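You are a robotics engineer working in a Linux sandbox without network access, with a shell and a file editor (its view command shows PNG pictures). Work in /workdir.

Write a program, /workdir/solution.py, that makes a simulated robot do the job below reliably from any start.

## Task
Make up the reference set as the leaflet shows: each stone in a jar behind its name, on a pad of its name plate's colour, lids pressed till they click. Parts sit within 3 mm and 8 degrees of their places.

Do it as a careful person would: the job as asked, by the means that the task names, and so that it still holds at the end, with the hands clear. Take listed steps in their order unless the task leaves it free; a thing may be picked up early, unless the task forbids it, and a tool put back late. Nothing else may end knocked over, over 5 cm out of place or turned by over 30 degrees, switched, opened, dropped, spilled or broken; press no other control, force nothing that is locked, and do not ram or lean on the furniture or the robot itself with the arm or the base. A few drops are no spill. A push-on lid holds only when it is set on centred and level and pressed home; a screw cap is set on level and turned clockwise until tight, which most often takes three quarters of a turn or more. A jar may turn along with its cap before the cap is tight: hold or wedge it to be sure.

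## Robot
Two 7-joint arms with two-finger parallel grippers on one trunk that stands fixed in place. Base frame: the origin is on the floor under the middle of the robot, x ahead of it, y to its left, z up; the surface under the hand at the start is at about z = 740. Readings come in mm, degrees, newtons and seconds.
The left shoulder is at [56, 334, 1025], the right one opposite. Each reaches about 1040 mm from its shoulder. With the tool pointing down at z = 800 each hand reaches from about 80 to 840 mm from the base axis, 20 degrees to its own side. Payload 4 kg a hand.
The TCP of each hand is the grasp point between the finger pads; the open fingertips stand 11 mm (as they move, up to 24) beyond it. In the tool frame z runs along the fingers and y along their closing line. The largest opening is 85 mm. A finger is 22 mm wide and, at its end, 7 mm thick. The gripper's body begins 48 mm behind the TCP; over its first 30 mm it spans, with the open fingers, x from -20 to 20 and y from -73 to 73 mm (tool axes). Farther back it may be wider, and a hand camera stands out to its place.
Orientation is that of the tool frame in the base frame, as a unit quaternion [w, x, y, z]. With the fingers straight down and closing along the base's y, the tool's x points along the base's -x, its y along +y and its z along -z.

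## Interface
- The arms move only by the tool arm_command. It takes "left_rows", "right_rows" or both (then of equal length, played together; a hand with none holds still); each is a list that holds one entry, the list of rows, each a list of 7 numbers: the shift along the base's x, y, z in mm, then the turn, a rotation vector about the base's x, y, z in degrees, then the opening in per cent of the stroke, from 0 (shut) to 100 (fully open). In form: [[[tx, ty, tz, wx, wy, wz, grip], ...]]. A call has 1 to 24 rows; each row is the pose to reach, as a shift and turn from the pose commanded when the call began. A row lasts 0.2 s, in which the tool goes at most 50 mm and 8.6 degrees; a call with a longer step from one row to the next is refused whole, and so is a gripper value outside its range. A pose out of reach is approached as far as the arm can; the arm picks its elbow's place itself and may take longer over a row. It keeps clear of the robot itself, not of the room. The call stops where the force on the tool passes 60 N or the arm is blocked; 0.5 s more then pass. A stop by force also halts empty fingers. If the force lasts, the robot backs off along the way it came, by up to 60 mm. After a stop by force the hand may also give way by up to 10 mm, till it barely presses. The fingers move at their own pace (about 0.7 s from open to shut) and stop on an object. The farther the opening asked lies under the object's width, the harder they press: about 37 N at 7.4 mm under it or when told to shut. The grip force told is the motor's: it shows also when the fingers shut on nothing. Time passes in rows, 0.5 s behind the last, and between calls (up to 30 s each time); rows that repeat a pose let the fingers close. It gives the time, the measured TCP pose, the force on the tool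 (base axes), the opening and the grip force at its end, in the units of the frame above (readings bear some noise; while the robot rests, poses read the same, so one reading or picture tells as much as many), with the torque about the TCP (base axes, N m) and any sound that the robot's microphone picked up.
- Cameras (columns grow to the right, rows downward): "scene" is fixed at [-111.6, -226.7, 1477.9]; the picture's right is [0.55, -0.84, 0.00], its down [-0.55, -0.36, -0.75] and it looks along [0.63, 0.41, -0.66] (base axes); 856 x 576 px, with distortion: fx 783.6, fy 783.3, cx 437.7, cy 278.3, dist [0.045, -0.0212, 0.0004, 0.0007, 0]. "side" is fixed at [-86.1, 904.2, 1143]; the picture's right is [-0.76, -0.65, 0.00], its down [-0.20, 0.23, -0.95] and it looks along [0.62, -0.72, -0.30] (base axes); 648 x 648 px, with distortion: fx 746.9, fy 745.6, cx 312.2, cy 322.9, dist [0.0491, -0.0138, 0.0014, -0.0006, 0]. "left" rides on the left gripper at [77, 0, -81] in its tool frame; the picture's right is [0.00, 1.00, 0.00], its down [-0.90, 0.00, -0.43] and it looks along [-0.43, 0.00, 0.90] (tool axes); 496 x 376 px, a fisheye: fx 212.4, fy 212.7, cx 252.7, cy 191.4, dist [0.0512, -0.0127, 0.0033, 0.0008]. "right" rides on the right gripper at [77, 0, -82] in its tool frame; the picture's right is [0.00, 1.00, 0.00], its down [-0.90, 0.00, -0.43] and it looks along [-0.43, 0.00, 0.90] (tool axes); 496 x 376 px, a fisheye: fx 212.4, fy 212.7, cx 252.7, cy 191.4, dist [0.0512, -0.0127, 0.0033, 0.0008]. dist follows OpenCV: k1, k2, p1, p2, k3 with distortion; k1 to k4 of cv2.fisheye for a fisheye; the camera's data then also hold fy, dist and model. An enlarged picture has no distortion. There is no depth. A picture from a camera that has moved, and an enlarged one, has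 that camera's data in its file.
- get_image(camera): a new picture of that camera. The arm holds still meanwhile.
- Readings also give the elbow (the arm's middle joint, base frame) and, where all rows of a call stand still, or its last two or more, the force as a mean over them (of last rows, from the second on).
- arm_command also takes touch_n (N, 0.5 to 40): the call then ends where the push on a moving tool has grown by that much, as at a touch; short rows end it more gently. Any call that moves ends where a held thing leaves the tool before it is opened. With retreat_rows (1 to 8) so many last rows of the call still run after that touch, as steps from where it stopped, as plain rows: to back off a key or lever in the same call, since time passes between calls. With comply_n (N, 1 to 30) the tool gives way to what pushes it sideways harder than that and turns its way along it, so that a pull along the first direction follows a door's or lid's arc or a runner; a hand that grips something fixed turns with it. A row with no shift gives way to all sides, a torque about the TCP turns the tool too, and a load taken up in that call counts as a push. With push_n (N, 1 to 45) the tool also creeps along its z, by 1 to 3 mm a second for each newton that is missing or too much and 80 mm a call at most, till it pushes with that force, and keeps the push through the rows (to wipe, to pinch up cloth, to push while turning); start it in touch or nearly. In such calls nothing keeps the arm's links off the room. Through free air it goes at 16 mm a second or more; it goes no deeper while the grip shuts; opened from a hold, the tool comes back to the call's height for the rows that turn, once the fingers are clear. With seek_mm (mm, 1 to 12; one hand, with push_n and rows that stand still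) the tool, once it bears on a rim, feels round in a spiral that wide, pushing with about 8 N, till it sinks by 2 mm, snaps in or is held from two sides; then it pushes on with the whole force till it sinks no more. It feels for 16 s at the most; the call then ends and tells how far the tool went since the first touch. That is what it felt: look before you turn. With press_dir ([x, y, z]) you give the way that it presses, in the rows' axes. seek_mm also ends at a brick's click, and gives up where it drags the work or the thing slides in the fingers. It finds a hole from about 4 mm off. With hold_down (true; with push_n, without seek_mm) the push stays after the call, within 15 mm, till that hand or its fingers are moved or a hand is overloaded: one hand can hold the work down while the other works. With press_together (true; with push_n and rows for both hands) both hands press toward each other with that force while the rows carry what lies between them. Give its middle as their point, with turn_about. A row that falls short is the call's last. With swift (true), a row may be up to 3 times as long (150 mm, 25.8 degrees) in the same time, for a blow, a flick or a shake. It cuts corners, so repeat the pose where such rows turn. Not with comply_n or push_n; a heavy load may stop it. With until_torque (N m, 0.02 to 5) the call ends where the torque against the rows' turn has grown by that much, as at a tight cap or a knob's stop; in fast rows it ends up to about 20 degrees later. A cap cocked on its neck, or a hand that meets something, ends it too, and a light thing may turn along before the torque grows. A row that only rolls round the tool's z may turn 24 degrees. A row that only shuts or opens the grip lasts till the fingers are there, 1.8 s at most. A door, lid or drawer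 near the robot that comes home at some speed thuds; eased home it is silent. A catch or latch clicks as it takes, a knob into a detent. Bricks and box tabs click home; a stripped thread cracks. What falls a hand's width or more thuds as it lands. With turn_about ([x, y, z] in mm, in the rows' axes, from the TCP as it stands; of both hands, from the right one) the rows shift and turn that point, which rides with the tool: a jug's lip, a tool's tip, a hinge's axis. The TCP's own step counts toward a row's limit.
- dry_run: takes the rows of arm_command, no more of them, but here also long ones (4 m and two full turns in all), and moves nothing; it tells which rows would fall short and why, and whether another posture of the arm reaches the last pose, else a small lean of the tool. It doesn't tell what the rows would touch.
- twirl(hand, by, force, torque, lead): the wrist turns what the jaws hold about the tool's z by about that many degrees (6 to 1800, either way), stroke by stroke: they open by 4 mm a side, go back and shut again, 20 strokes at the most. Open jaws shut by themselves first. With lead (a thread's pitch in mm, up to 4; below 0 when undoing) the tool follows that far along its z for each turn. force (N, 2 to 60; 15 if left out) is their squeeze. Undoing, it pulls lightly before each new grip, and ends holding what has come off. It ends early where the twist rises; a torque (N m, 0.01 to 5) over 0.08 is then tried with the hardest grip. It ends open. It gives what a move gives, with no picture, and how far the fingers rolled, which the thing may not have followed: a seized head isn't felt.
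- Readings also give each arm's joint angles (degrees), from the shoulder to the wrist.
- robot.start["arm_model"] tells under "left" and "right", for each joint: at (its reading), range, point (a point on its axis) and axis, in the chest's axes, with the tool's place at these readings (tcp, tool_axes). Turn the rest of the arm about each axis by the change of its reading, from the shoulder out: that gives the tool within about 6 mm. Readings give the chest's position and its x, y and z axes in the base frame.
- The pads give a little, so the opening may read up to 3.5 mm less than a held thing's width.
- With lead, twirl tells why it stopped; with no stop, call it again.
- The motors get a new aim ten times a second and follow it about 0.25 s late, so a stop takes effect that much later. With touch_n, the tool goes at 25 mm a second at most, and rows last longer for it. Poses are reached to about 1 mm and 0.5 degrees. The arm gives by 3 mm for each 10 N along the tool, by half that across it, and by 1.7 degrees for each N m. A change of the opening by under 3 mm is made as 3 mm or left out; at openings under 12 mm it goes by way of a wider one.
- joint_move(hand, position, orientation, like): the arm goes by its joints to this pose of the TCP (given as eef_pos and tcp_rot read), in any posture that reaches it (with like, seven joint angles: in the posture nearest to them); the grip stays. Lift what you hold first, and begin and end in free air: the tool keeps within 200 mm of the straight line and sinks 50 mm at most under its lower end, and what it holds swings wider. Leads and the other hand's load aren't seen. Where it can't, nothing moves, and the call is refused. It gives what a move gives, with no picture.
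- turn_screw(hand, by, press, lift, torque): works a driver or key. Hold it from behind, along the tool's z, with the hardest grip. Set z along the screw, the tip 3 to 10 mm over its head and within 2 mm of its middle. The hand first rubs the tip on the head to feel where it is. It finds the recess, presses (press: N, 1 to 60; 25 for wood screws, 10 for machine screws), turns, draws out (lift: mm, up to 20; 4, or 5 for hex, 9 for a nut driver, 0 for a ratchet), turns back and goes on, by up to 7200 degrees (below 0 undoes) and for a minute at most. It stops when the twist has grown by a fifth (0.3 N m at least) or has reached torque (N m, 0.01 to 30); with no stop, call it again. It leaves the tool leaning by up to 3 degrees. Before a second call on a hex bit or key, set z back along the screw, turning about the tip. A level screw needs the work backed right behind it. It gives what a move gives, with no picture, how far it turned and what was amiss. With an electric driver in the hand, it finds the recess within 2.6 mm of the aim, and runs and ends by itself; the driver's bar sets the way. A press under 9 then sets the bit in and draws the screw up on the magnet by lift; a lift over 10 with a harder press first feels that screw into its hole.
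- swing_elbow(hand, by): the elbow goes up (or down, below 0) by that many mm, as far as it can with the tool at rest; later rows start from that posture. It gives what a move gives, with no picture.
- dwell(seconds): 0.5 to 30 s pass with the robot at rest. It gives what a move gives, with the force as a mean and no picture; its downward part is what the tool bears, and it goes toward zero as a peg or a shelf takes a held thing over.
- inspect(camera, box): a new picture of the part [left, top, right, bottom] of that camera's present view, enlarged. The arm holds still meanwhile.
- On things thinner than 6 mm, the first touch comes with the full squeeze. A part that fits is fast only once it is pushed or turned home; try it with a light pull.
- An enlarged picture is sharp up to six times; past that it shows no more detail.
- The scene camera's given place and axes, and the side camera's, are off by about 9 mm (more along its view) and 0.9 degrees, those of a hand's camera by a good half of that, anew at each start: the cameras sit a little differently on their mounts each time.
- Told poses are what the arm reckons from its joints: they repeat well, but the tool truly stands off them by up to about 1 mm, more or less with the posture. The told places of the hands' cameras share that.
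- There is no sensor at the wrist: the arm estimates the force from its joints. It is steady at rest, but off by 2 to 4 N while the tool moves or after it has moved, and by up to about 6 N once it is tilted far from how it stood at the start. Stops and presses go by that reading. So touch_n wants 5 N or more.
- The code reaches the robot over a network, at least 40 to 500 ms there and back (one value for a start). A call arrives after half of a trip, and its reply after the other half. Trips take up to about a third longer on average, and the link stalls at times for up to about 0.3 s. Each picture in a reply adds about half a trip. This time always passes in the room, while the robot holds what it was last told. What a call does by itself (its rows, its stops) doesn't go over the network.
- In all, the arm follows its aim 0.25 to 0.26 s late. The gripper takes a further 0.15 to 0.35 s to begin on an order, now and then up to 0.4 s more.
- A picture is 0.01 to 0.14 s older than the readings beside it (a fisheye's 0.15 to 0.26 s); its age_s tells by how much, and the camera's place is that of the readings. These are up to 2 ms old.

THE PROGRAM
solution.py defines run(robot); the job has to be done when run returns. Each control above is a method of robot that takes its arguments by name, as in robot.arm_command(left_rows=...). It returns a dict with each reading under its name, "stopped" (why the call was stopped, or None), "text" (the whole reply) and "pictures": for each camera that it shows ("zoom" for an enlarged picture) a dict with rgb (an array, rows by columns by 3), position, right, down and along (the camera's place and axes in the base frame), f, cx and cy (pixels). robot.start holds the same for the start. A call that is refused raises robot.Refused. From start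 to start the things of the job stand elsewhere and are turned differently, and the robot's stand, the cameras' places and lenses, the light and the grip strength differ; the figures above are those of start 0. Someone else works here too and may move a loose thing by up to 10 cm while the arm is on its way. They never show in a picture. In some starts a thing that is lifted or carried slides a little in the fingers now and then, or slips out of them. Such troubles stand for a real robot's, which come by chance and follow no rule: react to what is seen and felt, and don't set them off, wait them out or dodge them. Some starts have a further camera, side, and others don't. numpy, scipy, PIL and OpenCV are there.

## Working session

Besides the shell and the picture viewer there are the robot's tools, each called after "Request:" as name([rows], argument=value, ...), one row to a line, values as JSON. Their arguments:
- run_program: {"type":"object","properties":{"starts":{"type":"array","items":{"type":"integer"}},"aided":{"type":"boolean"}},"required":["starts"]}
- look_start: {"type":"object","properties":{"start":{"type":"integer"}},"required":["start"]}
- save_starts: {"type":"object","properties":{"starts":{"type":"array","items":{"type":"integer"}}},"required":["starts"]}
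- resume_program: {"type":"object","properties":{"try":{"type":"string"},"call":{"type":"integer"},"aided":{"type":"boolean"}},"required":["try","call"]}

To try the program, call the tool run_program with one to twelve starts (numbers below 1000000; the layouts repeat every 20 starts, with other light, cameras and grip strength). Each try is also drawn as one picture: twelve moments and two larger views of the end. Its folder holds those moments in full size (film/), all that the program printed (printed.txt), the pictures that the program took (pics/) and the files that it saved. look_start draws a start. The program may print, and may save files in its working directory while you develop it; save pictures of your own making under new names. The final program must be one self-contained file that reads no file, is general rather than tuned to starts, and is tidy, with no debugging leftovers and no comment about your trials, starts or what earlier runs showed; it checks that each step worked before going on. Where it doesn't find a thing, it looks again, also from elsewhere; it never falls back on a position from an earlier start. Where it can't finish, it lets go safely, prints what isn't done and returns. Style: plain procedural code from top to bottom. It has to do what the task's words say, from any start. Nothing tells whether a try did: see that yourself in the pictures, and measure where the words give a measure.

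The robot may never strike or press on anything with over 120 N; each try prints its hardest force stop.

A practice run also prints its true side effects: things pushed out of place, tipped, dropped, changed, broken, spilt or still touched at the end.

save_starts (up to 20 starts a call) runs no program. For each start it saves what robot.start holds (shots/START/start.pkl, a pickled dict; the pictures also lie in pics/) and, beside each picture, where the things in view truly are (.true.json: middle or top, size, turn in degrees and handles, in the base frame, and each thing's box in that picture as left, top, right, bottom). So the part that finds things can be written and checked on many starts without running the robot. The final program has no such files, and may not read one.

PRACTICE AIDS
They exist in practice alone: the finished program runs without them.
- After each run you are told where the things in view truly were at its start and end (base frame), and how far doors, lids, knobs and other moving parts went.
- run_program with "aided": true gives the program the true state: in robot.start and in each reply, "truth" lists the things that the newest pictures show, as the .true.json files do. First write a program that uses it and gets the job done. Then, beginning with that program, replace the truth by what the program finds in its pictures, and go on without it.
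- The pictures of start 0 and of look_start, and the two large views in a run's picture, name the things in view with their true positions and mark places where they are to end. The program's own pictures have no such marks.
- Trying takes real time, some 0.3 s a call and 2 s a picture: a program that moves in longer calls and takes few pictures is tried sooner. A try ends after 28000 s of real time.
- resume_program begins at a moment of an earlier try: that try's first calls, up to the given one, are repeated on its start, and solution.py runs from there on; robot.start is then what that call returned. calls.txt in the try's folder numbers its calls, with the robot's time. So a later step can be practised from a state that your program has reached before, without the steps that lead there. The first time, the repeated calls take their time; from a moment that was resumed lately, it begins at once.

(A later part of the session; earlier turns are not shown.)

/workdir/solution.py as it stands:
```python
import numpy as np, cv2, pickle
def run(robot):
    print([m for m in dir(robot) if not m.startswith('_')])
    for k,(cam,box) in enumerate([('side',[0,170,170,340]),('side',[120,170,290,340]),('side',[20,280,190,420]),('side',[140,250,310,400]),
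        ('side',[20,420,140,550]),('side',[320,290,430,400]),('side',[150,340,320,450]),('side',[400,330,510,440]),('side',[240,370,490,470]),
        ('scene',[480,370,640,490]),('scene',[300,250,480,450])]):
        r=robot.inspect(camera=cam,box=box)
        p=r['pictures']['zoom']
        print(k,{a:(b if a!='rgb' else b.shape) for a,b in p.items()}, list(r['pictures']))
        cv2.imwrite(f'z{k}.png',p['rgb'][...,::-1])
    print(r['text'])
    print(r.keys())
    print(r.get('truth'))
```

View /workdir/v/a.png

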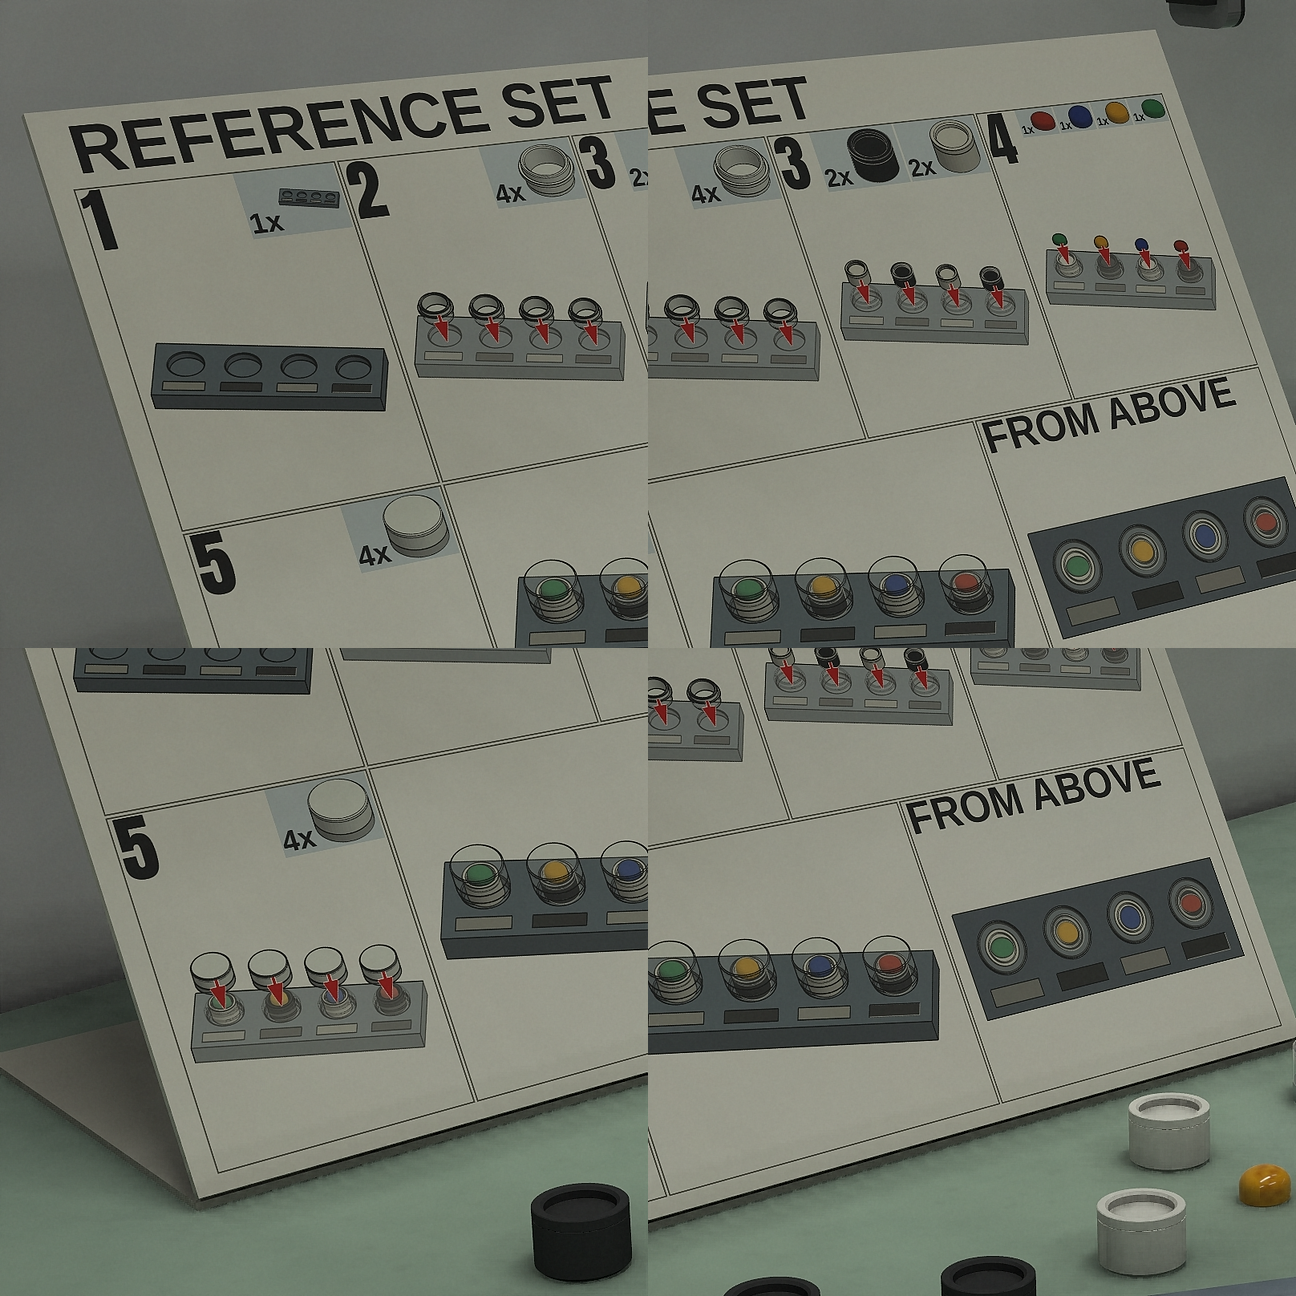

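View /workdir/v/b.png

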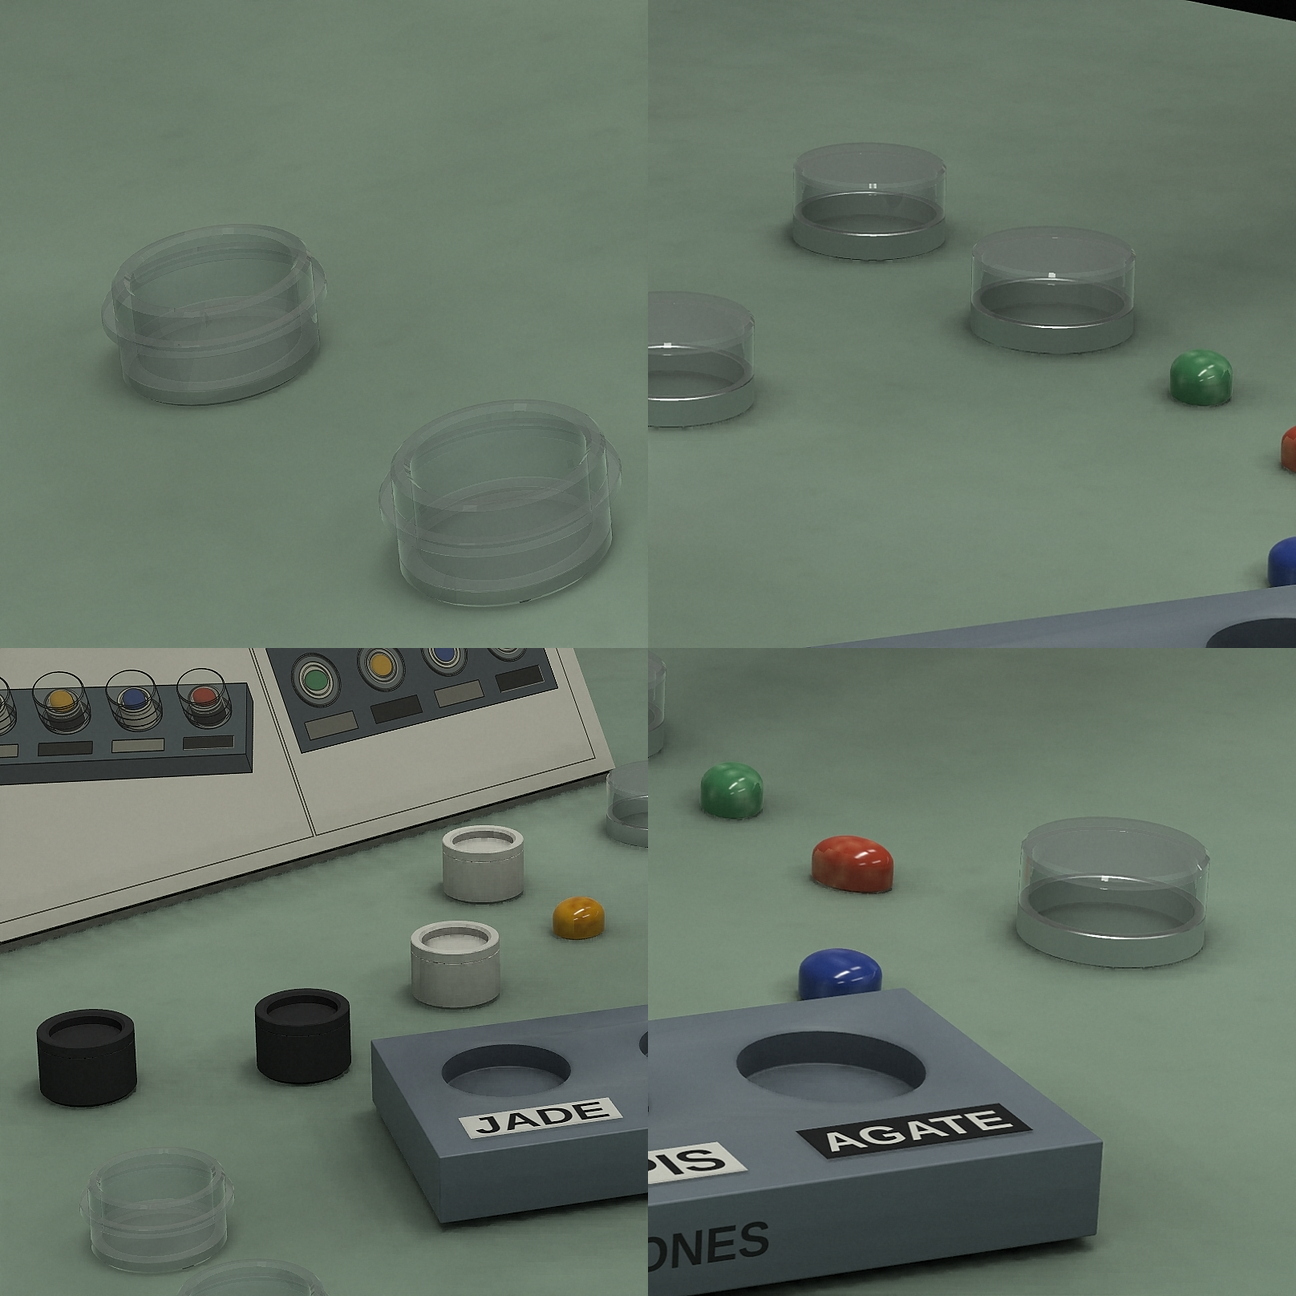

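View /workdir/v/c.png

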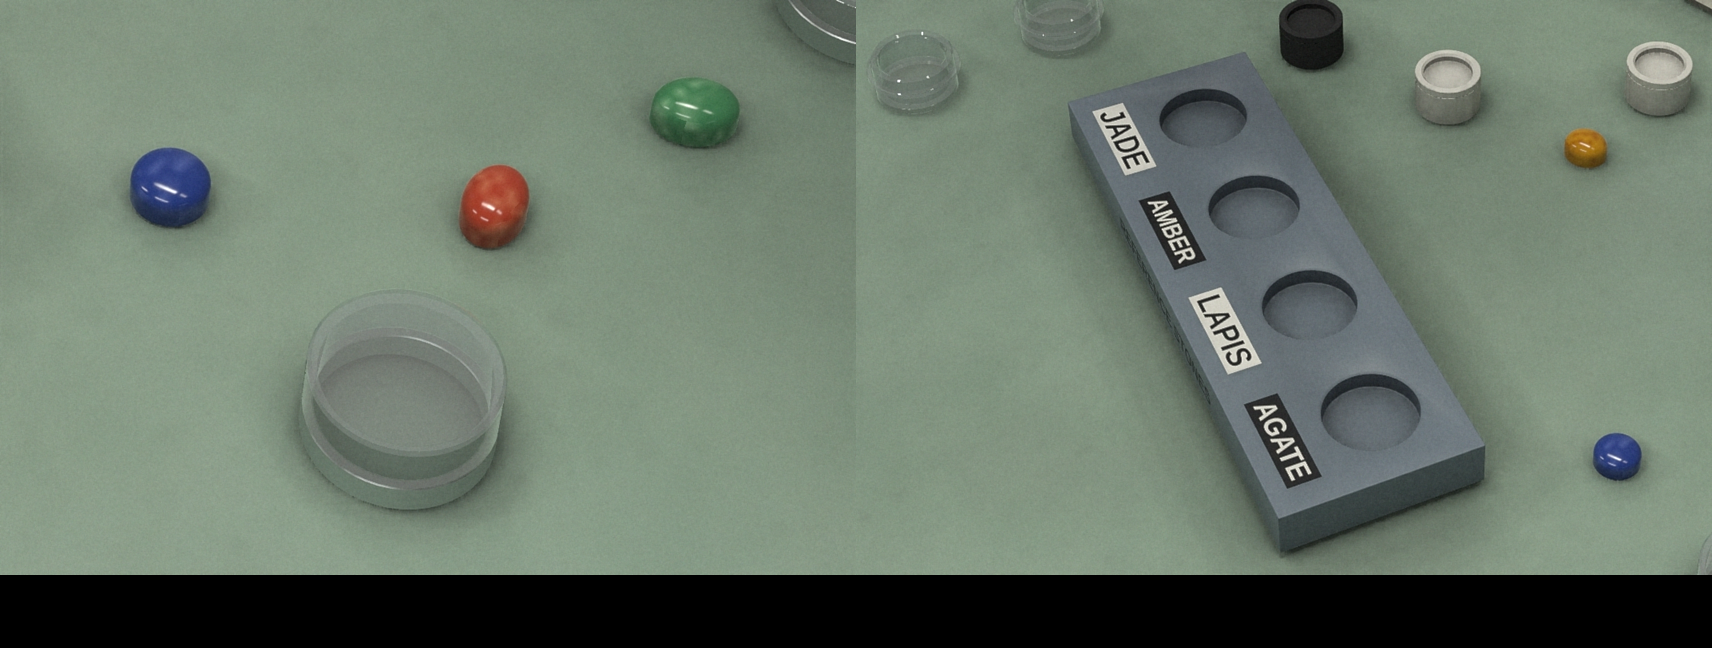

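```bash
cd /workdir; mkdir -p exp; cat > exp/base.py <<'E'
import numpy as np, cv2, pickle
from scipy.spatial.transform import Rotation as Rot
class S: pass
def init(robot):
    S.robot=robot; S.r=dict(robot.start); S.grip={'left':100.,'right':100.}; S.n=0
def upd(r):
    S.r.update(r); return r
def pose(h):
    q=S.r[h+'_tcp_rot']; return np.array(S.r[h+'_eef_pos'],float), Rot.from_quat([q[1],q[2],q[3],q[0]])
def down(yaw,tilt=0):
    return Rot.from_euler('z',yaw,degrees=True)*Rot.from_euler('y',180+tilt,degrees=True)
def move(h,p=None,R=None,gap=None,step=40,hold=0,**kw):
    while True:
        p0,R0=pose(h)
        d=np.zeros(3) if p is None else np.array(p,float)-p0
        w=np.zeros(3) if R is None else (R*R0.inv()).as_rotvec(degrees=True)
        if gap is not None: S.grip[h]=float(np.clip(gap/85*100,0,100))
        n=int(max(1,np.ceil(np.linalg.norm(d)/step),np.ceil(np.linalg.norm(w)/8.4)))
        m=min(n,24-hold)
        rows=[[*(d*(i+1)/n),*(w*(i+1)/n),S.grip[h]] for i in range(m)]
        rows+= [rows[-1]]*hold
        r=upd(S.robot.arm_command(**{h+'_rows':[[[float(x) for x in q] for q in rows]]},**kw))
        if m==n or r['stopped']: return r
def show(tag,h='left'):
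    r=S.r; p,R=pose(h)
    print(tag,'t',r['time'],'p',p,'rv',np.round((R*down(0).inv()).as_rotvec(degrees=True),2),'F',r[h+'_ft_force'],'gap',r[h+'_finger_gap'],'gf',r[h+'_finger_force'],'stop',r['stopped'])
def snap(cam,box=None,tag=''):
    r=S.robot.get_image(camera=cam) if box is None else S.robot.inspect(camera=cam,box=[int(b) for b in box])
    p=r['pictures'][cam if box is None else 'zoom']
    S.n+=1
    pickle.dump(dict(pic=p,cam=cam,box=box,read={k:v for k,v in S.r.items() if k!='pictures'},truth=r.get('truth')),open(f's{S.n:02d}{tag}.pkl','wb'))
    cv2.imwrite(f's{S.n:02d}{tag}.png',p['rgb'][...,::-1])
    return p
def truth(name): return [t for t in S.r['truth'] if t['name']==name]
E
cat > exp/e1.py <<'E'
def run(robot):
    import time
    init(robot)
    t=time.time()
    r=move('left',[480,250,950],down(0)); print(r['text']); print(list(r['pictures']), time.time()-t)
    for box in [None,[0,0,496,376],[124,0,372,188],[200,40,300,116],[0,0,200,150],[100,0,400,300]]:
        t=time.time()
        p=snap('left',box); print(box,{a:(b if a!='rgb' else b.shape) for a,b in p.items()},time.time()-t)
    r=move('left',[480,216,850],down(0)); show('a')
    for box in [None,[100,0,400,227]]:
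        p=snap('left',box); print(box,{a:(b if a!='rgb' else b.shape) for a,b in p.items()})
    r=move('left',[441+77,443,850],down(0)); show('a')
    r=move('left',[441+77,443,800],down(0)); show('a')
    for box in [None,[172,35,332,155]]:
        p=snap('left',box); print(box,{a:(b if a!='rgb' else b.shape) for a,b in p.items()})
    r=move('left',[441,443,800],down(0)); show('a')
    for box in [None,[172,135,332,255]]:
        p=snap('left',box); print(box,{a:(b if a!='rgb' else b.shape) for a,b in p.items()})
    move('left',[380,500,820],down(0)); show('a')
    for g in [85,70,55,45,40,32,20,16,8,0]:
        move('left',[380,500,775],down(0),gap=g,hold=3); show(f'g{g}')
        r=move('left',[380,500,740],step=3,touch_n=6); show(f'  touch')
        if g==85: print(r['text'])
        r=upd(robot.dwell(seconds=0.5)); show('  dwell')
    move('left',[380,500,820],down(0),hold=3); show('a')
    snap('left'); snap('left',[172,180,332,300])
    print(robot.dry_run(left_rows=[[[300,-600,-50,0,0,0,0]]])['text'])
    print(robot.dry_run(left_rows=[[[100,-300,-50,0,0,0,0]]]))
E
cat exp/base.py exp/e1.py > solution.py
```

```text
(no output)
```

Request:
run_program(starts=[0], aided=true)

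```text
start 0: the program ran to its end; ended at 79 s after 53 calls; force stops 0; side effects: none; picture: runs/003_start0/film.png
truly, at the start (base frame, mm): jar holder middle [422.0, 216.0, 752.0], turned -122.0 degrees; gem jar middle [441.0, 443.0, 751.0], turned -95.0 degrees; jar pad middle [577.0, 220.0, 751.0], turned 5.0 degrees; jade stone middle [525.0, -59.0, 746.0], turned -58.0 degrees; gem jar middle [469.0, 545.0, 751.0], turned -93.0 degrees; jar pad middle [615.0, 357.0, 751.0], turned -90.0 degrees; amber stone middle [584.0, 145.0, 746.0], turned 90.0 degrees; gem jar middle [514.0, 413.0, 751.0], turned -88.0 degrees; jar pad middle [640.0, 138.0, 751.0], turned -22.0 degrees; lapis stone middle [430.0, 38.0, 745.0], turned -47.0 degrees; gem jar middle [577.0, 540.0, 751.0], turned -103.0 degrees; jar pad middle [573.0, 298.0, 751.0], turned -121.0 degrees; agate stone middle [470.0, -31.0, 746.0], turned 6.0 degrees; jar lid middle [400.0, -41.0, 752.0], turned -128.0 degrees; jar lid middle [680.0, -113.0, 752.0], turned -65.0 degrees; jar lid middle [588.0, -79.0, 752.0], turned -84.0 degrees
truly, at the end (base frame, mm): jar holder middle [422.0, 216.0, 752.0], turned -122.0 degrees; gem jar middle [441.0, 443.0, 751.0], turned -95.0 degrees; jar pad middle [577.0, 220.0, 751.0], turned 5.0 degrees; jade stone middle [525.0, -59.0, 746.0], turned -58.0 degrees; gem jar middle [469.0, 545.0, 751.0], turned -93.0 degrees; jar pad middle [615.0, 357.0, 751.0], turned -90.0 degrees; amber stone middle [584.0, 145.0, 746.0], turned 90.0 degrees; gem jar middle [514.0, 413.0, 751.0], turned -88.0 degrees; jar pad middle [640.0, 138.0, 751.0], turned -22.0 degrees; lapis stone middle [430.0, 38.0, 745.0], turned -47.0 degrees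; gem jar middle [577.0, 540.0, 751.0], turned -103.0 degrees; jar pad middle [573.0, 298.0, 751.0], turned -121.0 degrees; agate stone middle [470.0, -31.0, 746.0], turned 6.0 degrees; jar lid middle [400.0, -41.0, 752.0], turned -128.0 degrees; jar lid middle [680.0, -113.0, 752.0], turned -65.0 degrees; jar lid middle [588.0, -79.0, 752.0], turned -84.0 degrees
at the shoulder); short by 25.0 mm and 0.0 degrees; no clear posture reaches the last pose from here; it does with the tool turned by [-11.0, -11.0, 0.0] degrees about the base axes)
{'stopped': None, 'text': 'every row is in reach', 'every row is in reach': '', 'truth': [{'name': 'jar holder', 'centre': [422.0, 216.0, 752.0], 'size': [270.0, 90.0, 25.0], 'yaw': -122.0, 'tilt': 0, 'foot_top_z': [740.0, 765.0]}, {'name': 'gem jar', 'centre': [441.0, 443.0, 751.0], 'size': [45.0, 45.0, 22.0], 'yaw': -95.0, 'tilt': 0, 'foot_top_z': [740.0, 762.0]}, {'name': 'jar pad', 'centre': [577.0, 220.0, 751.0], 'size': [32.0, 32.0, 22.0], 'yaw': 5.0, 'tilt': 0, 'foot_top_z': [740.0, 762.0]}, {'name': 'jade stone', 'centre': [525.0, -59.0, 746.0], 'size': [22.0, 17.0, 12.0], 'yaw': -58.0, 'tilt': 0, 'foot_top_z': [740.0, 752.0]}, {'name': 'gem jar', 'centre': [469.0, 545.0, 751.0], 'size': [45.0, 45.0, 22.0], 'yaw': -93.0, 'tilt': 0, 'foot_top_z': [740.0, 762.0]}, {'name': 'jar pad', 'centre': [615.0, 357.0, 751.0], 'size': [32.0, 32.0, 22.0], 'yaw': -90.0, 'tilt': 0, 'foot_top_z': [740.0, 762.0]}, {'name': 'amber stone', 'centre': [584.0, 145.0, 746.0], 'size': [21.0, 19.0, 13.0], 'yaw': 90.0, 'tilt': 0, 'foot_top_z': [740.0, 753.0]}, {'name': 'gem jar', 'centre': [514.0, 413.0, 751.0], 'size': [45.0, 45.0, 22.0], 'yaw': -88.0, 'tilt': 0, 'foot_top_z': [740.0, 762.0]}, {'name': 'jar pad', 'centre': [640.0, 138.0, 751.0], 'size':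 [32.0, 32.0, 22.0], 'yaw': -22.0, 'tilt': 0, 'foot_top_z': [740.0, 762.0]}, {'name': 'lapis stone', 'centre': [430.0, 38.0, 745.0], 'size': [20.0, 20.0, 11.0], 'yaw': -47.0, 'tilt': 0, 'foot_top_z': [740.0, 751.0]}, {'name': 'gem jar', 'centre': [577.0, 540.0, 751.0], 'size': [45.0, 45.0, 22.0], 'yaw': -103.0, 'tilt': 0, 'foot_top_z': [740.0, 762.0]}, {'name': 'jar pad', 'centre': [573.0, 298.0, 751.0], 'size': [32.0, 32.0, 22.0], 'yaw': -121.0, 'tilt': 0, 'foot_top_z': [740.0, 762.0]}, {'name': 'agate stone', 'centre': [470.0, -31.0, 746.0], 'size': [22.0, 16.0, 12.0], 'yaw': 6.0, 'tilt': 0, 'foot_top_z': [740.0, 752.0]}, {'name': 'jar lid', 'centre': [400.0, -41.0, 752.0], 'size': [46.0, 46.0, 24.0], 'yaw': -128.0, 'tilt': 0, 'foot_top_z': [740.0, 764.0]}, {'name': 'jar lid', 'centre': [680.0, -113.0, 752.0], 'size': [46.0, 46.0, 24.0], 'yaw': -65.0, 'tilt': 0, 'foot_top_z': [740.0, 764.0]}, {'name': 'jar lid', 'centre': [588.0, -79.0, 752.0], 'size': [46.0, 46.0, 24.0], 'yaw': -84.0, 'tilt': 0, 'foot_top_z': [740.0, 764.0]}], 'pictures': {}}
```

```bash
cd /workdir/runs/003_start0; cut -c1-420 printed.txt | sed 's/array//g'; ls; cat > /workdir/mont.py <<'E'
import cv2,numpy as np,sys
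def mont(files,out,cols=3,w=None):
    ims=[cv2.imread(f) if isinstance(f,str) else f for f in files]
    if w: ims=[cv2.resize(i,(w,int(i.shape[0]*w/i.shape[1])),interpolation=cv2.INTER_AREA) for i in ims]
    H=max(i.shape[0] for i in ims); W=max(i.shape[1] for i in ims)
    rows=(len(ims)+cols-1)//cols
    o=np.zeros((H*rows,W*cols,3),np.uint8)
    for k,i in enumerate(ims):
        if i.ndim==2: i=cv2.cvtColor(i,cv2.COLOR_GRAY2BGR)
        o[k//cols*H:k//cols*H+i.shape[0],k%cols*W:k%cols*W+i.shape[1]]=i
    cv2.imwrite(out,o)
if __name__=='__main__':
    mont(sys.argv[3:],'/workdir/v/'+sys.argv[1]+'.png',int(sys.argv[2]))
E
python3 /workdir/mont.py a 4 s0[1-9].png s1[0-4].png
```

```text
time: 1.8
left_eef_pos: [479.7, 249.3, 949.3]
left_tcp_rot: [0.001, 0.0, 1.0, 0.0]
left_ft_force: [-1.4, 1.1, 1.7]
left_torque: [-0.05, -0.21, -0.02]
left_finger_gap: 85.2
left_finger_force: 0.0
left_joint angles: [-28.4, 35.5, -62.3, 97.0, 33.6, 68.5, 137.5]
left_elbow: [267.0, 452.2, 1371.1]
right_eef_pos: [529.0, -125.5, 1002.9]
right_tcp_rot: [0.001, 0.0, 1.0, 0.0]
right_ft_force: [-0.3, 0.3, 0.6]
right_torque: [-0.07, -0.08, -0.02]
right_finger_gap: 85.2
right_finger_force: 0.0
right_joint angles: [3.8, 33.7, -34.9, 74.1, 19.0, 77.8, 141.9]
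right_elbow: [290.1, -321.1, 1376.8]
left joints allow a turn about the tool's z of: [70.0, -360.0]
chest position: [0.1, 0.3, 1024.7]
chest axes: [[1.0, 0.0, 0.0], [0.0, 1.0, 0.0], [0.0, 0.0, 1.0]]
[] 0.8045401573181152
None {'position': ([ 402.6,  250.1, 1029.8]), 'right': ([-1.e-04,  1.e+00, -7.e-04]), 'down': ([9.017e-01, 5.000e-04, 4.323e-01]), 'along': ([ 4.323e-01, -7.000e-04, -9.017e-01]), 'f': 212.4, 'cx': 252.7, 'cy': 191.4, 'fy': 212.7, 'dist': ([ 0.0512, -0.0127,  0.0033,  0.0008]), 'model': 'fisheye', 'age_s': 0.195, 'rgb': (376, 496, 3)} 0.6531181335449219
[0, 0, 496, 376] {'position': ([ 402.6,  250.1, 1029.9]), 'right': ([-1.e-04,  1.e+00, -6.e-04]), 'down': ([9.017e-01, 4.000e-04, 4.323e-01]), 'along': ([ 4.323e-01, -6.000e-04, -9.017e-01]), 'f': 115.6, 'cx': 247.8, 'cy': 247.8, 'age_s': 0.202, 'rgb': (496, 496, 3)} 0.5956475734710693
[124, 0, 372, 188] {'position': ([ 402.6,  250.1, 1029.8]), 'right': ([-2.e-04,  1.e+00, -7.e-04]), 'down': ([9.018e-01, 5.000e-04, 4.322e-01]), 'along': ([ 4.322e-01, -6.000e-04, -9.018e-01]), 'f': 275.4, 'cx': 260.4, 'cy': 443.5, 'age_s': 0.179, 'rgb': (496, 496, 3)} 0.5849809646606445
[200, 40, 300, 116] {'position': ([ 402.6,  250.1, 1029.8]), 'right': ([-1.e-04,  1.e+00, -7.e-04]), 'down': ([9.018e-01, 5.000e-04, 4.322e-01]), 'along': ([ 4.322e-01, -6.000e-04, -9.018e-01]), 'f': 879.3, 'cx': 261.7, 'cy': 785.3, 'age_s': 0.176, 'rgb': (496, 496, 3)} 0.630495548248291
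[0, 0, 200, 150] {'position': ([ 402.6,  250.1, 1029.8]), 'right': ([-1.e-04,  1.e+00, -7.e-04]), 'down': ([9.018e-01, 4.000e-04, 4.322e-01]), 'along': ([ 4.322e-01, -6.000e-04, -9.018e-01]), 'f': 255.1, 'cx': 547.0, 'cy': 547.0, 'age_s': 0.193, 'rgb': (496, 496, 3)} 0.8236205577850342
[100, 0, 400, 300] {'position': ([ 402.6,  250.1, 1029.8]), 'right': ([-1.e-04,  1.e+00, -7.e-04]), 'down': ([9.018e-01, 4.000e-04, 4.322e-01]), 'along': ([ 4.322e-01, -6.000e-04, -9.018e-01]), 'f': 209.7, 'cx': 254.7, 'cy': 337.6, 'age_s': 0.176, 'rgb': (496, 496, 3)} 0.7561295032501221
a t 7.7 p [480.3 216.3 850.6] rv [0. 0. 0.] F [-1.5, 1.1, 1.3] gap 85.2 gf 0.1 stop None
None {'position': ([403. , 217.1, 930.7]), 'right': ([-0.e+00,  1.e+00, -9.e-04]), 'down': ([9.017e-01, 4.000e-04, 4.322e-01]), 'along': ([ 4.322e-01, -8.000e-04, -9.017e-01]), 'f': 212.4, 'cx': 252.7, 'cy': 191.4, 'fy': 212.7, 'dist': ([ 0.0512, -0.0127,  0.0033,  0.0008]), 'model': 'fisheye', 'age_s': 0.181, 'rgb': (376, 496, 3)}
[100, 0, 400, 227] {'position': ([403.1, 217.1, 930.8]), 'right': ([-2.e-04,  1.e+00, -1.e-03]), 'down': ([9.017e-01, 6.000e-04, 4.323e-01]), 'along': ([ 4.323e-01, -8.000e-04, -9.017e-01]), 'f': 209.7, 'cx': 254.7, 'cy': 386.5, 'age_s': 0.174, 'rgb': (496, 496, 3)}
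a t 11.2 p [518.3 443.9 849.9] rv [-0.23  0.   -0.  ] F [-0.8, -0.3, 0.9] gap 85.2 gf 0.1 stop None
a t 12.5 p [517.2 442.1 799.8] rv [-0.11  0.    0.11] F [-0.5, 0.7, 0.5] gap 85.2 gf 0.1 stop None
None {'position': ([440.4, 443.1, 880.1]), 'right': ([-4.e-04,  1.e+00, -9.e-04]), 'down': ([9.017e-01, 8.000e-04, 4.323e-01]), 'along': ([ 4.323e-01, -7.000e-04, -9.017e-01]), 'f': 212.4, 'cx': 252.7, 'cy': 191.4, 'fy': 212.7, 'dist': ([ 0.0512, -0.0127,  0.0033,  0.0008]), 'model': 'fisheye', 'age_s': 0.186, 'rgb': (376, 496, 3)}
[172, 35, 332, 155] {'position': ([440.4, 443.1, 880.2]), 'right': ([-3.e-04,  1.e+00, -8.e-04]), 'down': ([9.017e-01, 6.000e-04, 4.324e-01]), 'along': ([ 4.324e-01, -6.000e-04, -9.017e-01]), 'f': 525.0, 'cx': 250.1, 'cy': 535.5, 'age_s': 0.176, 'rgb': (496, 496, 3)}
a t 16.0 p [442.1 442.8 800.3] rv [0.34 0.23 0.  ] F [-1.2, 0.8, 0.8] gap 85.2 gf 0.0 stop None
None {'position': ([365.9, 442.9, 880.7]), 'right': ([-1.0e-04,  1.0e+00,  6.3e-03]), 'down': ([ 0.9039, -0.0026,  0.4277]), 'along': ([ 0.4277,  0.0057, -0.9039]), 'f': 212.4, 'cx': 252.7, 'cy': 191.4, 'fy': 212.7, 'dist': ([ 0.0512, -0.0127,  0.0033,  0.0008]), 'model': 'fisheye', 'age_s': 0.204, 'rgb': (376, 496, 3)}
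[172, 135, 332, 255] {'position': ([365.9, 443. , 880.7]), 'right': ([-1.0e-04,  1.0e+00,  6.5e-03]), 'down': ([ 0.9039, -0.0027,  0.4278]), 'along': ([ 0.4278,  0.0059, -0.9038]), 'f': 614.5, 'cx': 250.2, 'cy': 236.2, 'age_s': 0.197, 'rgb': (496, 496, 3)}
a t 18.9 p [380.2 500.2 819.7] rv [ 0.11 -0.11 -0.34] F [-0.9, 0.2, 0.0] gap 85.2 gf 0.1 stop None
g85 t 21.6 p [379.7 500.8 775.2] rv [0.11 0.   0.11] F [-0.2, 1.6, 0.4] gap 85.2 gf 0.1 stop None
  touch t 24.6 p [379.9 499.2 751. ] rv [-0.    0.    0.11] F [0.5, 2.2, 2.0] gap 85.2 gf 0.3 stop stopped in row 10 (left hand): the force on the tool changed by as much as was asked; the commanded pose now lies on the row's line, as far along as the tool got
time: 24.6
left_eef_pos: [379.9, 499.2, 751.0]
left_tcp_rot: [0.0, -0.001, 1.0, 0.0]
left_ft_force: [0.5, 2.2, 2.0]
left_torque: [-0.43, 0.08, 0.27]
left_finger_gap: 85.2
left_finger_force: 0.3
left_joint angles: [-59.2, 48.6, -45.5, 121.7, 61.8, 37.4, 149.1]
left_elbow: [213.9, 601.7, 1307.0]
right_eef_pos: [529.0, -125.4, 1002.9]
right_tcp_rot: [0.001, -0.001, 1.0, 0.0]
right_ft_force: [0.5, 1.3, -0.5]
right_torque: [-0.16, 0.03, -0.11]
right_finger_gap: 85.2
right_finger_force: 0.1
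right_joint angles: [3.9, 33.7, -34.9, 74.1, 19.0, 77.8, 141.9]
right_elbow: [291.0, -321.1, 1377.1]
left joints allow a turn about the tool's z of: [30.0, -360.0]
chest position: [0.1, 0.3, 1024.7]
chest axes: [[1.0, 0.0, 0.0], [0.0, 1.0, 0.0], [0.0, 0.0, 1.0]]
stopped in row 10 (left hand): the force on the tool changed by as much as was asked; the commanded pose now lies on the row's line, as far along as the tool got
  dwell t 26.1 p [379.6 500.2 750.8] rv [0.11 0.   0.11] F [0.0, 2.0, 0.9] gap 85.2 gf 0.1 stop None
g70 t 27.9 p [379.8 499.7 775.5] rv [-0.46  0.    0.11] F [-0.5, 0.8, 0.7] gap 70.4 gf 0.1 stop None
  touch t 30.6 p [379.9 500.3 756.4] rv [-0.23  0.    0.11] F [-0.4, 1.7, 0.5] gap 70.4 gf 0.2 stop stopped in row 9 (left hand): the force on the tool changed by as much as was asked; the commanded pose now lies on the row's line, as far along as the tool got
  dwell t 32.1 p [379.9 500.4 756.4] rv [-0.34  0.    0.11] F [-0.2, 1.9, 0.4] gap 70.4 gf 0.0 stop None
g55 t 33.8 p [380.4 499.6 774.3] rv [0.23 0.11 0.11] F [-0.8, 0.6, 0.0] gap 55.3 gf 0.1 stop None
  touch t 36.4 p [379.6 500.8 760.4] rv [0.11 0.23 0.11] F [-0.3, 1.4, 1.0] gap 55.3 gf 0.3 stop stopped in row 7 (left hand): the force on the tool changed by as much as was asked; the commanded pose now lies on the row's line, as far along as the tool got
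  dwell t 37.9 p [380.2 499.6 760.2] rv [0.11 0.11 0.11] F [-1.0, 1.4, 0.7] gap 55.3 gf 0.1 stop None
g45 t 39.6 p [380.2 500.  774.7] rv [0.23 0.11 0.11] F [-1.0, 1.4, 0.0] gap 45.2 gf 0.1 stop None
  touch t 42.0 p [380.  500.5 762. ] rv [0.11 0.23 0.11] F [-1.2, 1.5, 1.1] gap 45.2 gf 0.0 stop stopped in row 6 (left hand): the force on the tool changed by as much as was asked; the commanded pose now lies on the row's line, as far along as the tool got
  dwell t 43.5 p [380.2 500.4 762. ] rv [0.11 0.23 0.11] F [-1.2, 1.3, 0.6] gap 45.2 gf 0.0 stop None
g40 t 45.2 p [379.5 499.4 774.8] rv [-0.23 -0.34 -0.46] F [-0.7, 0.9, -0.2] gap 40.5 gf 0.0 stop None
  touch t 47.4 p [379.2 499.6 762.6] rv [-0.23 -0.23 -0.46] F [-0.8, 0.1, 1.8] gap 40.5 gf 0.1 stop stopped in row 6 (left hand): the force on the tool changed by as much as was asked; the commanded pose now lies on the row's line, as far along as the tool got
  dwell t 48.8 p [379.2 499.8 762.6] rv [-0.23 -0.23 -0.34] F [-1.1, 0.2, 1.7] gap 40.5 gf 0.0 stop None
g32 t 50.6 p [380.5 500.2 774.8] rv [-0.23 -0.23  0.11] F [0.1, 2.2, -0.9] gap 32.5 gf 0.1 stop None
  touch t 52.7 p [380.3 500.6 763.4] rv [0.23 0.   0.11] F [-1.0, 1.2, 1.6] gap 32.5 gf 0.0 stop stopped in row 6 (left hand): the force on the tool changed by as much as was asked; the commanded pose now lies on the row's line, as far along as the tool got
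  dwell t 54.1 p [380.5 500.6 763.5] rv [0.23 0.   0.11] F [-1.0, 1.1, 0.9] gap 32.5 gf 0.1 stop None
g20 t 55.8 p [380.1 499.1 774.7] rv [-0.23 -0.23  0.11] F [-0.4, -0.1, -0.9] gap 20.4 gf 0.0 stop None
  touch t 57.9 p [379.9 499.7 764.3] rv [-0.23 -0.23 -0.  ] F [-0.6, 0.2, 1.1] gap 20.4 gf 0.0 stop stopped in row 6 (left hand): the force on the tool changed by as much as was asked; the commanded pose now lies on the row's line, as far along as the tool got
  dwell t 59.3 p [379.9 499.8 764.3] rv [-0.23 -0.23  0.11] F [-0.7, 0.2, 0.5] gap 20.4 gf 0.2 stop None
g16 t 61.0 p [379.8 500.  774.6] rv [0.23 0.11 0.11] F [0.3, 0.8, 0.7] gap 16.3 gf 0.1 stop None
  touch t 63.0 p [379.4 500.5 764.4] rv [0.11 0.11 0.11] F [-0.5, 1.9, 2.3] gap 16.3 gf 0.1 stop stopped in row 5 (left hand): the force on the tool changed by as much as was asked; the commanded pose now lies on the row's line, as far along as the tool got
  dwell t 64.5 p [380.  499.7 764.2] rv [0.23 0.11 0.11] F [-0.6, 1.9, 1.2] gap 16.3 gf 0.0 stop None
g8 t 66.3 p [379.8 500.2 775. ] rv [ 0.11  0.11 -0.46] F [-0.9, 0.8, -0.8] gap 8.8 gf 0.0 stop None
  touch t 68.3 p [380.  500.6 764.5] rv [ 0.11  0.11 -0.46] F [-1.2, 0.0, 1.8] gap 8.8 gf 0.1 stop stopped in row 5 (left hand): the force on the tool changed by as much as was asked; the commanded pose now lies on the row's line, as far along as the tool got
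  dwell t 69.8 p [380.1 500.6 764.5] rv [ 0.11  0.11 -0.46] F [-1.2, 0.1, 1.2] gap 8.8 gf 0.0 stop None
g0 t 71.5 p [380.3 500.1 774.6] rv [-0.34 -0.23 -0.  ] F [-0.9, 1.2, 1.0] gap 0.0 gf 29.9 stop None
  touch t 73.7 p [380.3 500.  764.1] rv [-0.34 -0.11 -0.  ] F [-1.1, 0.2, 2.2] gap 0.0 gf 29.5 stop stopped in row 6 (left hand): the force on the tool changed by as much as was asked; the commanded pose now lies on the row's line, as far along as the tool got
  dwell t 75.1 p [380.3 500.1 764.1] rv [-0.34 -0.23 -0.  ] F [-0.9, 0.2, 1.2] gap 0.0 gf 29.3 stop None
a t 77.1 p [380.2 499.7 819.6] rv [0.11 0.11 0.11] F [-0.6, 0.8, 0.0] gap 0.0 gf 29.2 stop None
left hand would fall short: row 1 (row 1: joint 4 at its end (1 is at the shoulder); short by 25.0 mm and 0.0 degrees; no clear posture reaches the last pose from here; it does with the tool turned by [-11.0, -11.0, 0.0] degrees about the base axes)
{'stopped': None, 'text': 'every row is in reach', 'every row is in reach': '', 'truth': [{'name': 'jar holder', 'centre': [422.0, 216.0, 752.0], 'size': [270.0, 90.0, 25.0], 'yaw': -122.0, 'tilt': 0, 'foot_top_z': [740.0, 765.0]}, {'name': 'gem jar', 'centre': [441.0, 443.0, 751.0], 'size': [45.0, 45.0, 22.0], 'yaw': -95.0, 'tilt': 0, 'foot_top_z': [740.0, 762.0]}, {'name': 'jar pad', 'centre': [577.0, 220.0, 751.0]
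calls.txt
film
film.png
pics
printed.txt
s01.pkl
s01.png
s02.pkl
s02.png
s03.pkl
s03.png
s04.pkl
s04.png
s05.pkl
s05.png
s06.pkl
s06.png
s07.pkl
s07.png
s08.pkl
s08.png
s09.pkl
s09.png
s10.pkl
s10.png
s11.pkl
s11.png
s12.pkl
s12.png
s13.pkl
s13.png
s14.pkl
s14.png
solution.py
```

View /workdir/v/a.png

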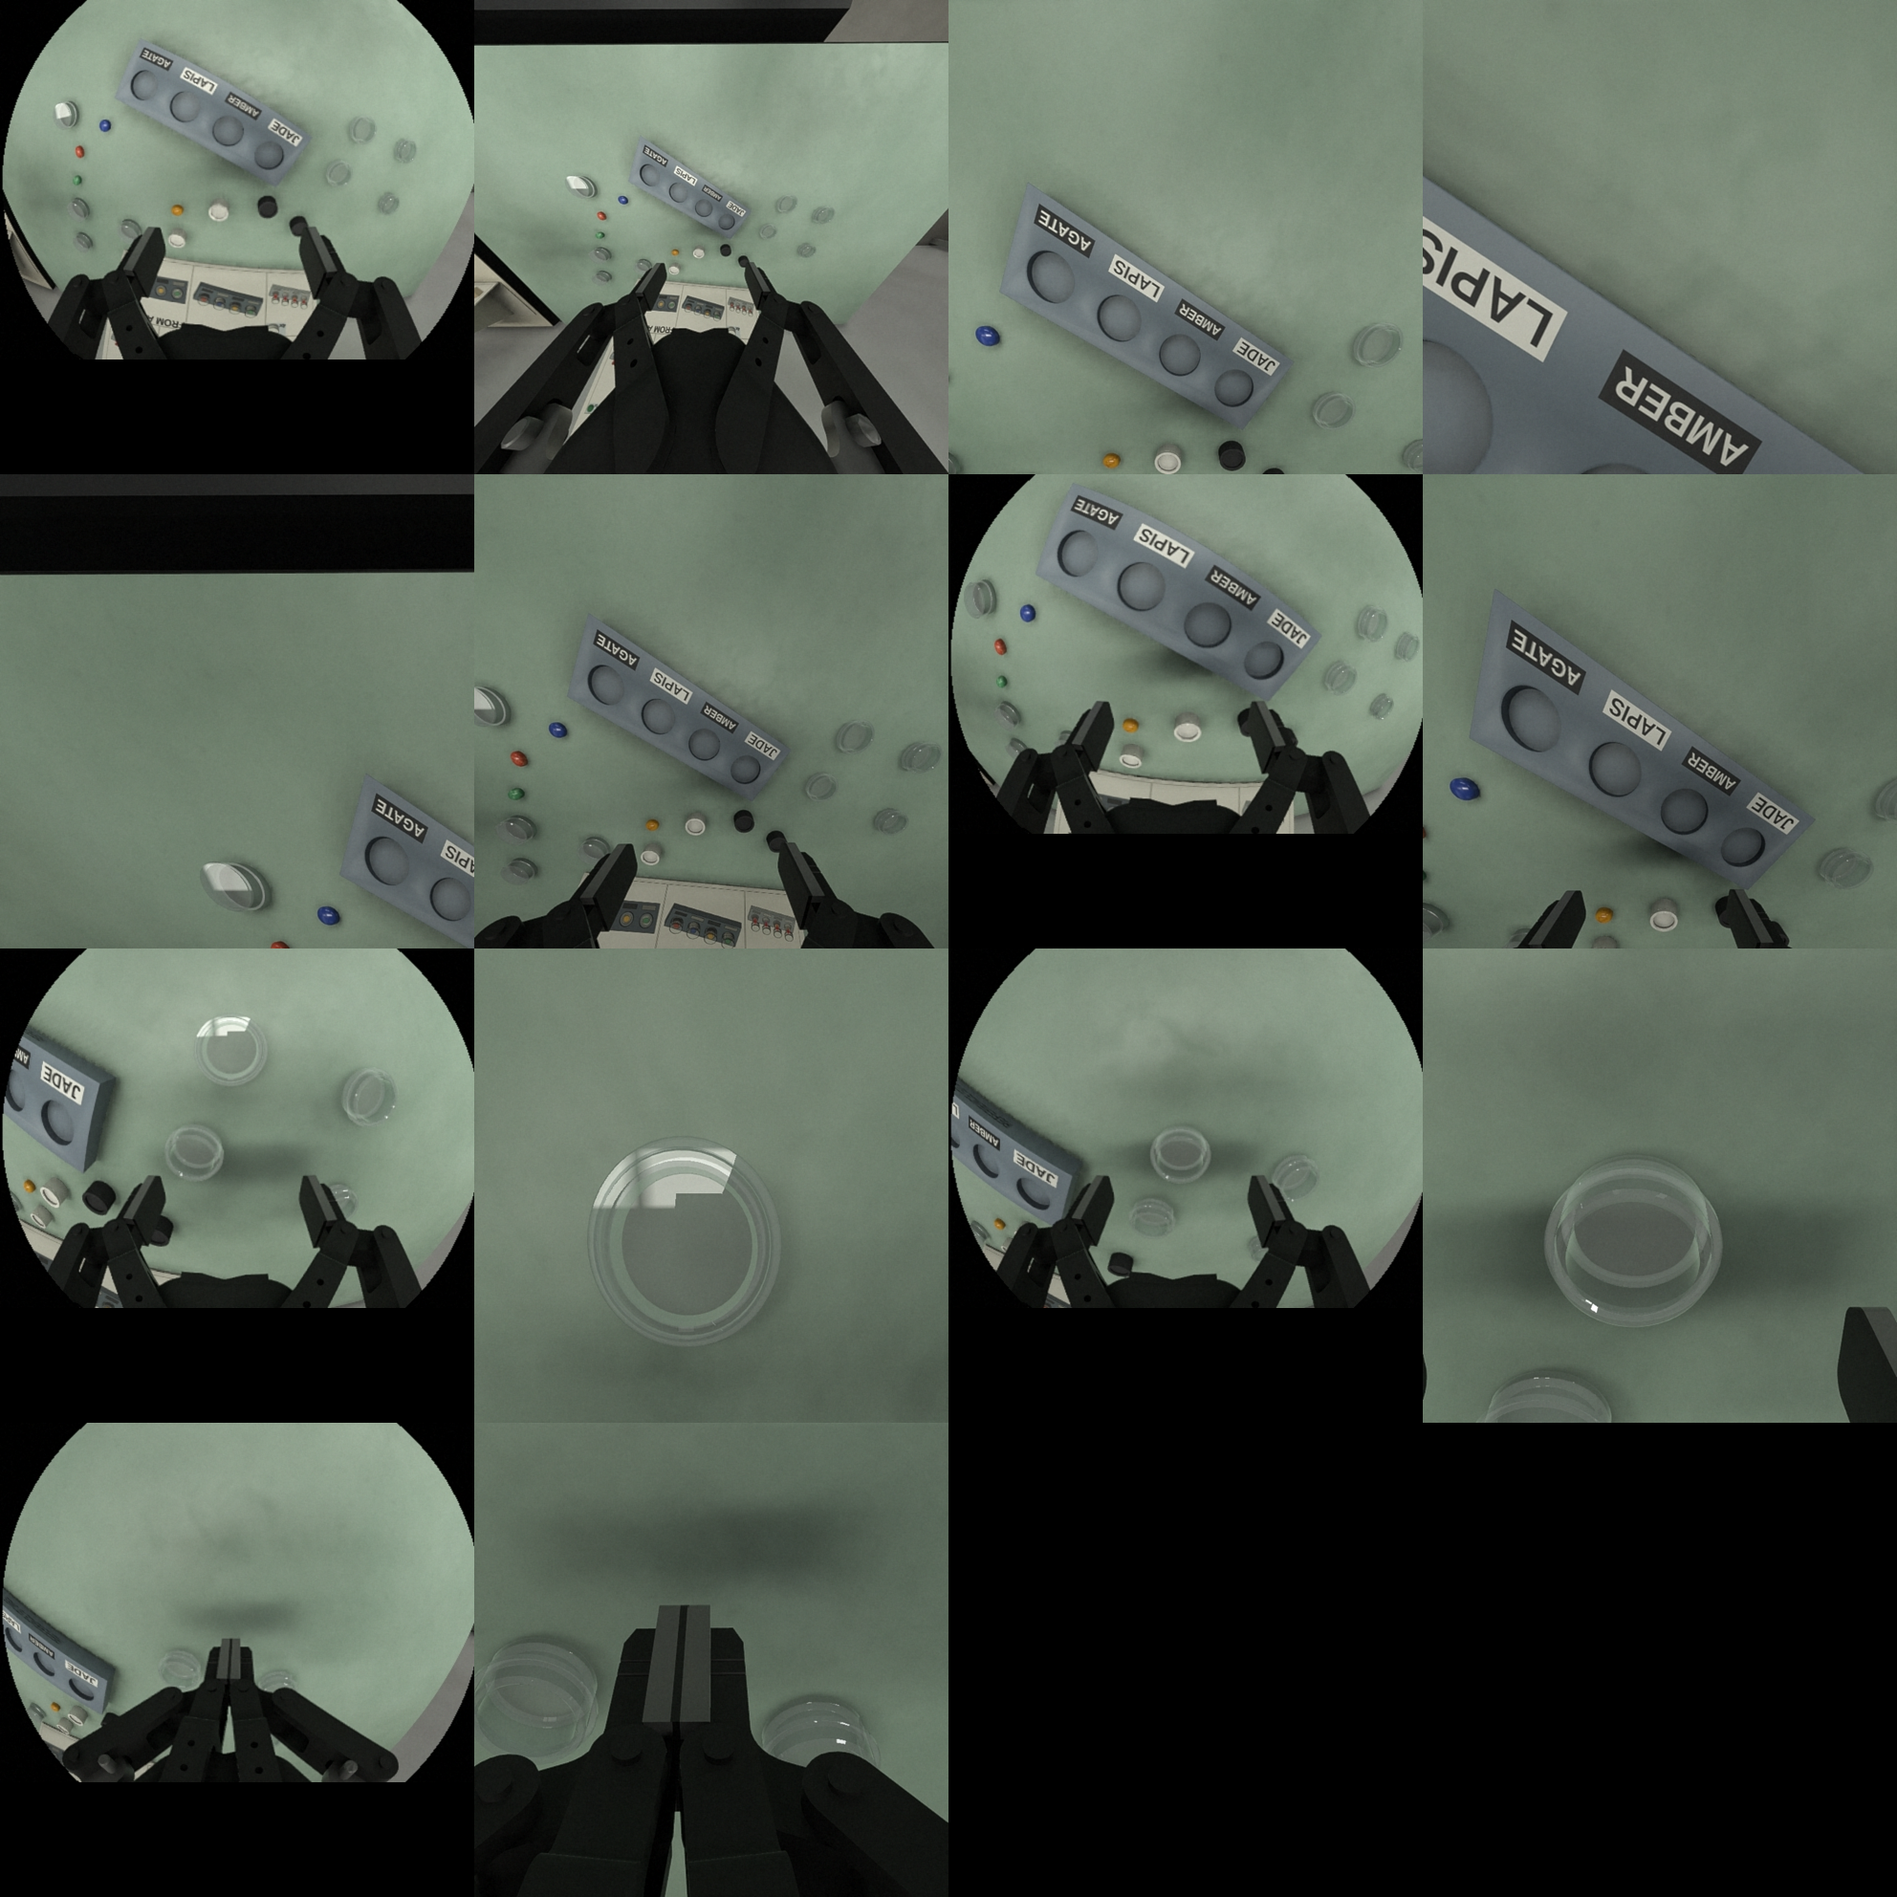

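```bash
cd /workdir; python3 -c "
import cv2,numpy as np
i=cv2.imread('runs/002_start0/z3.png')
src=np.float32([[952-648,914-648],[1211-648,857-648],[1244-648,956-648],[988-648,1020-648]])
dst=np.float32([[0,0],[270,0],[270,90],[0,90]])*5+50
o=cv2.warpPerspective(i,cv2.getPerspectiveTransform(src,dst),(1450,550),flags=cv2.INTER_CUBIC)
cv2.imwrite('v/a.png',np.clip(o*1.5,0,255).astype(np.uint8))
"
```

```text
(no output)
```

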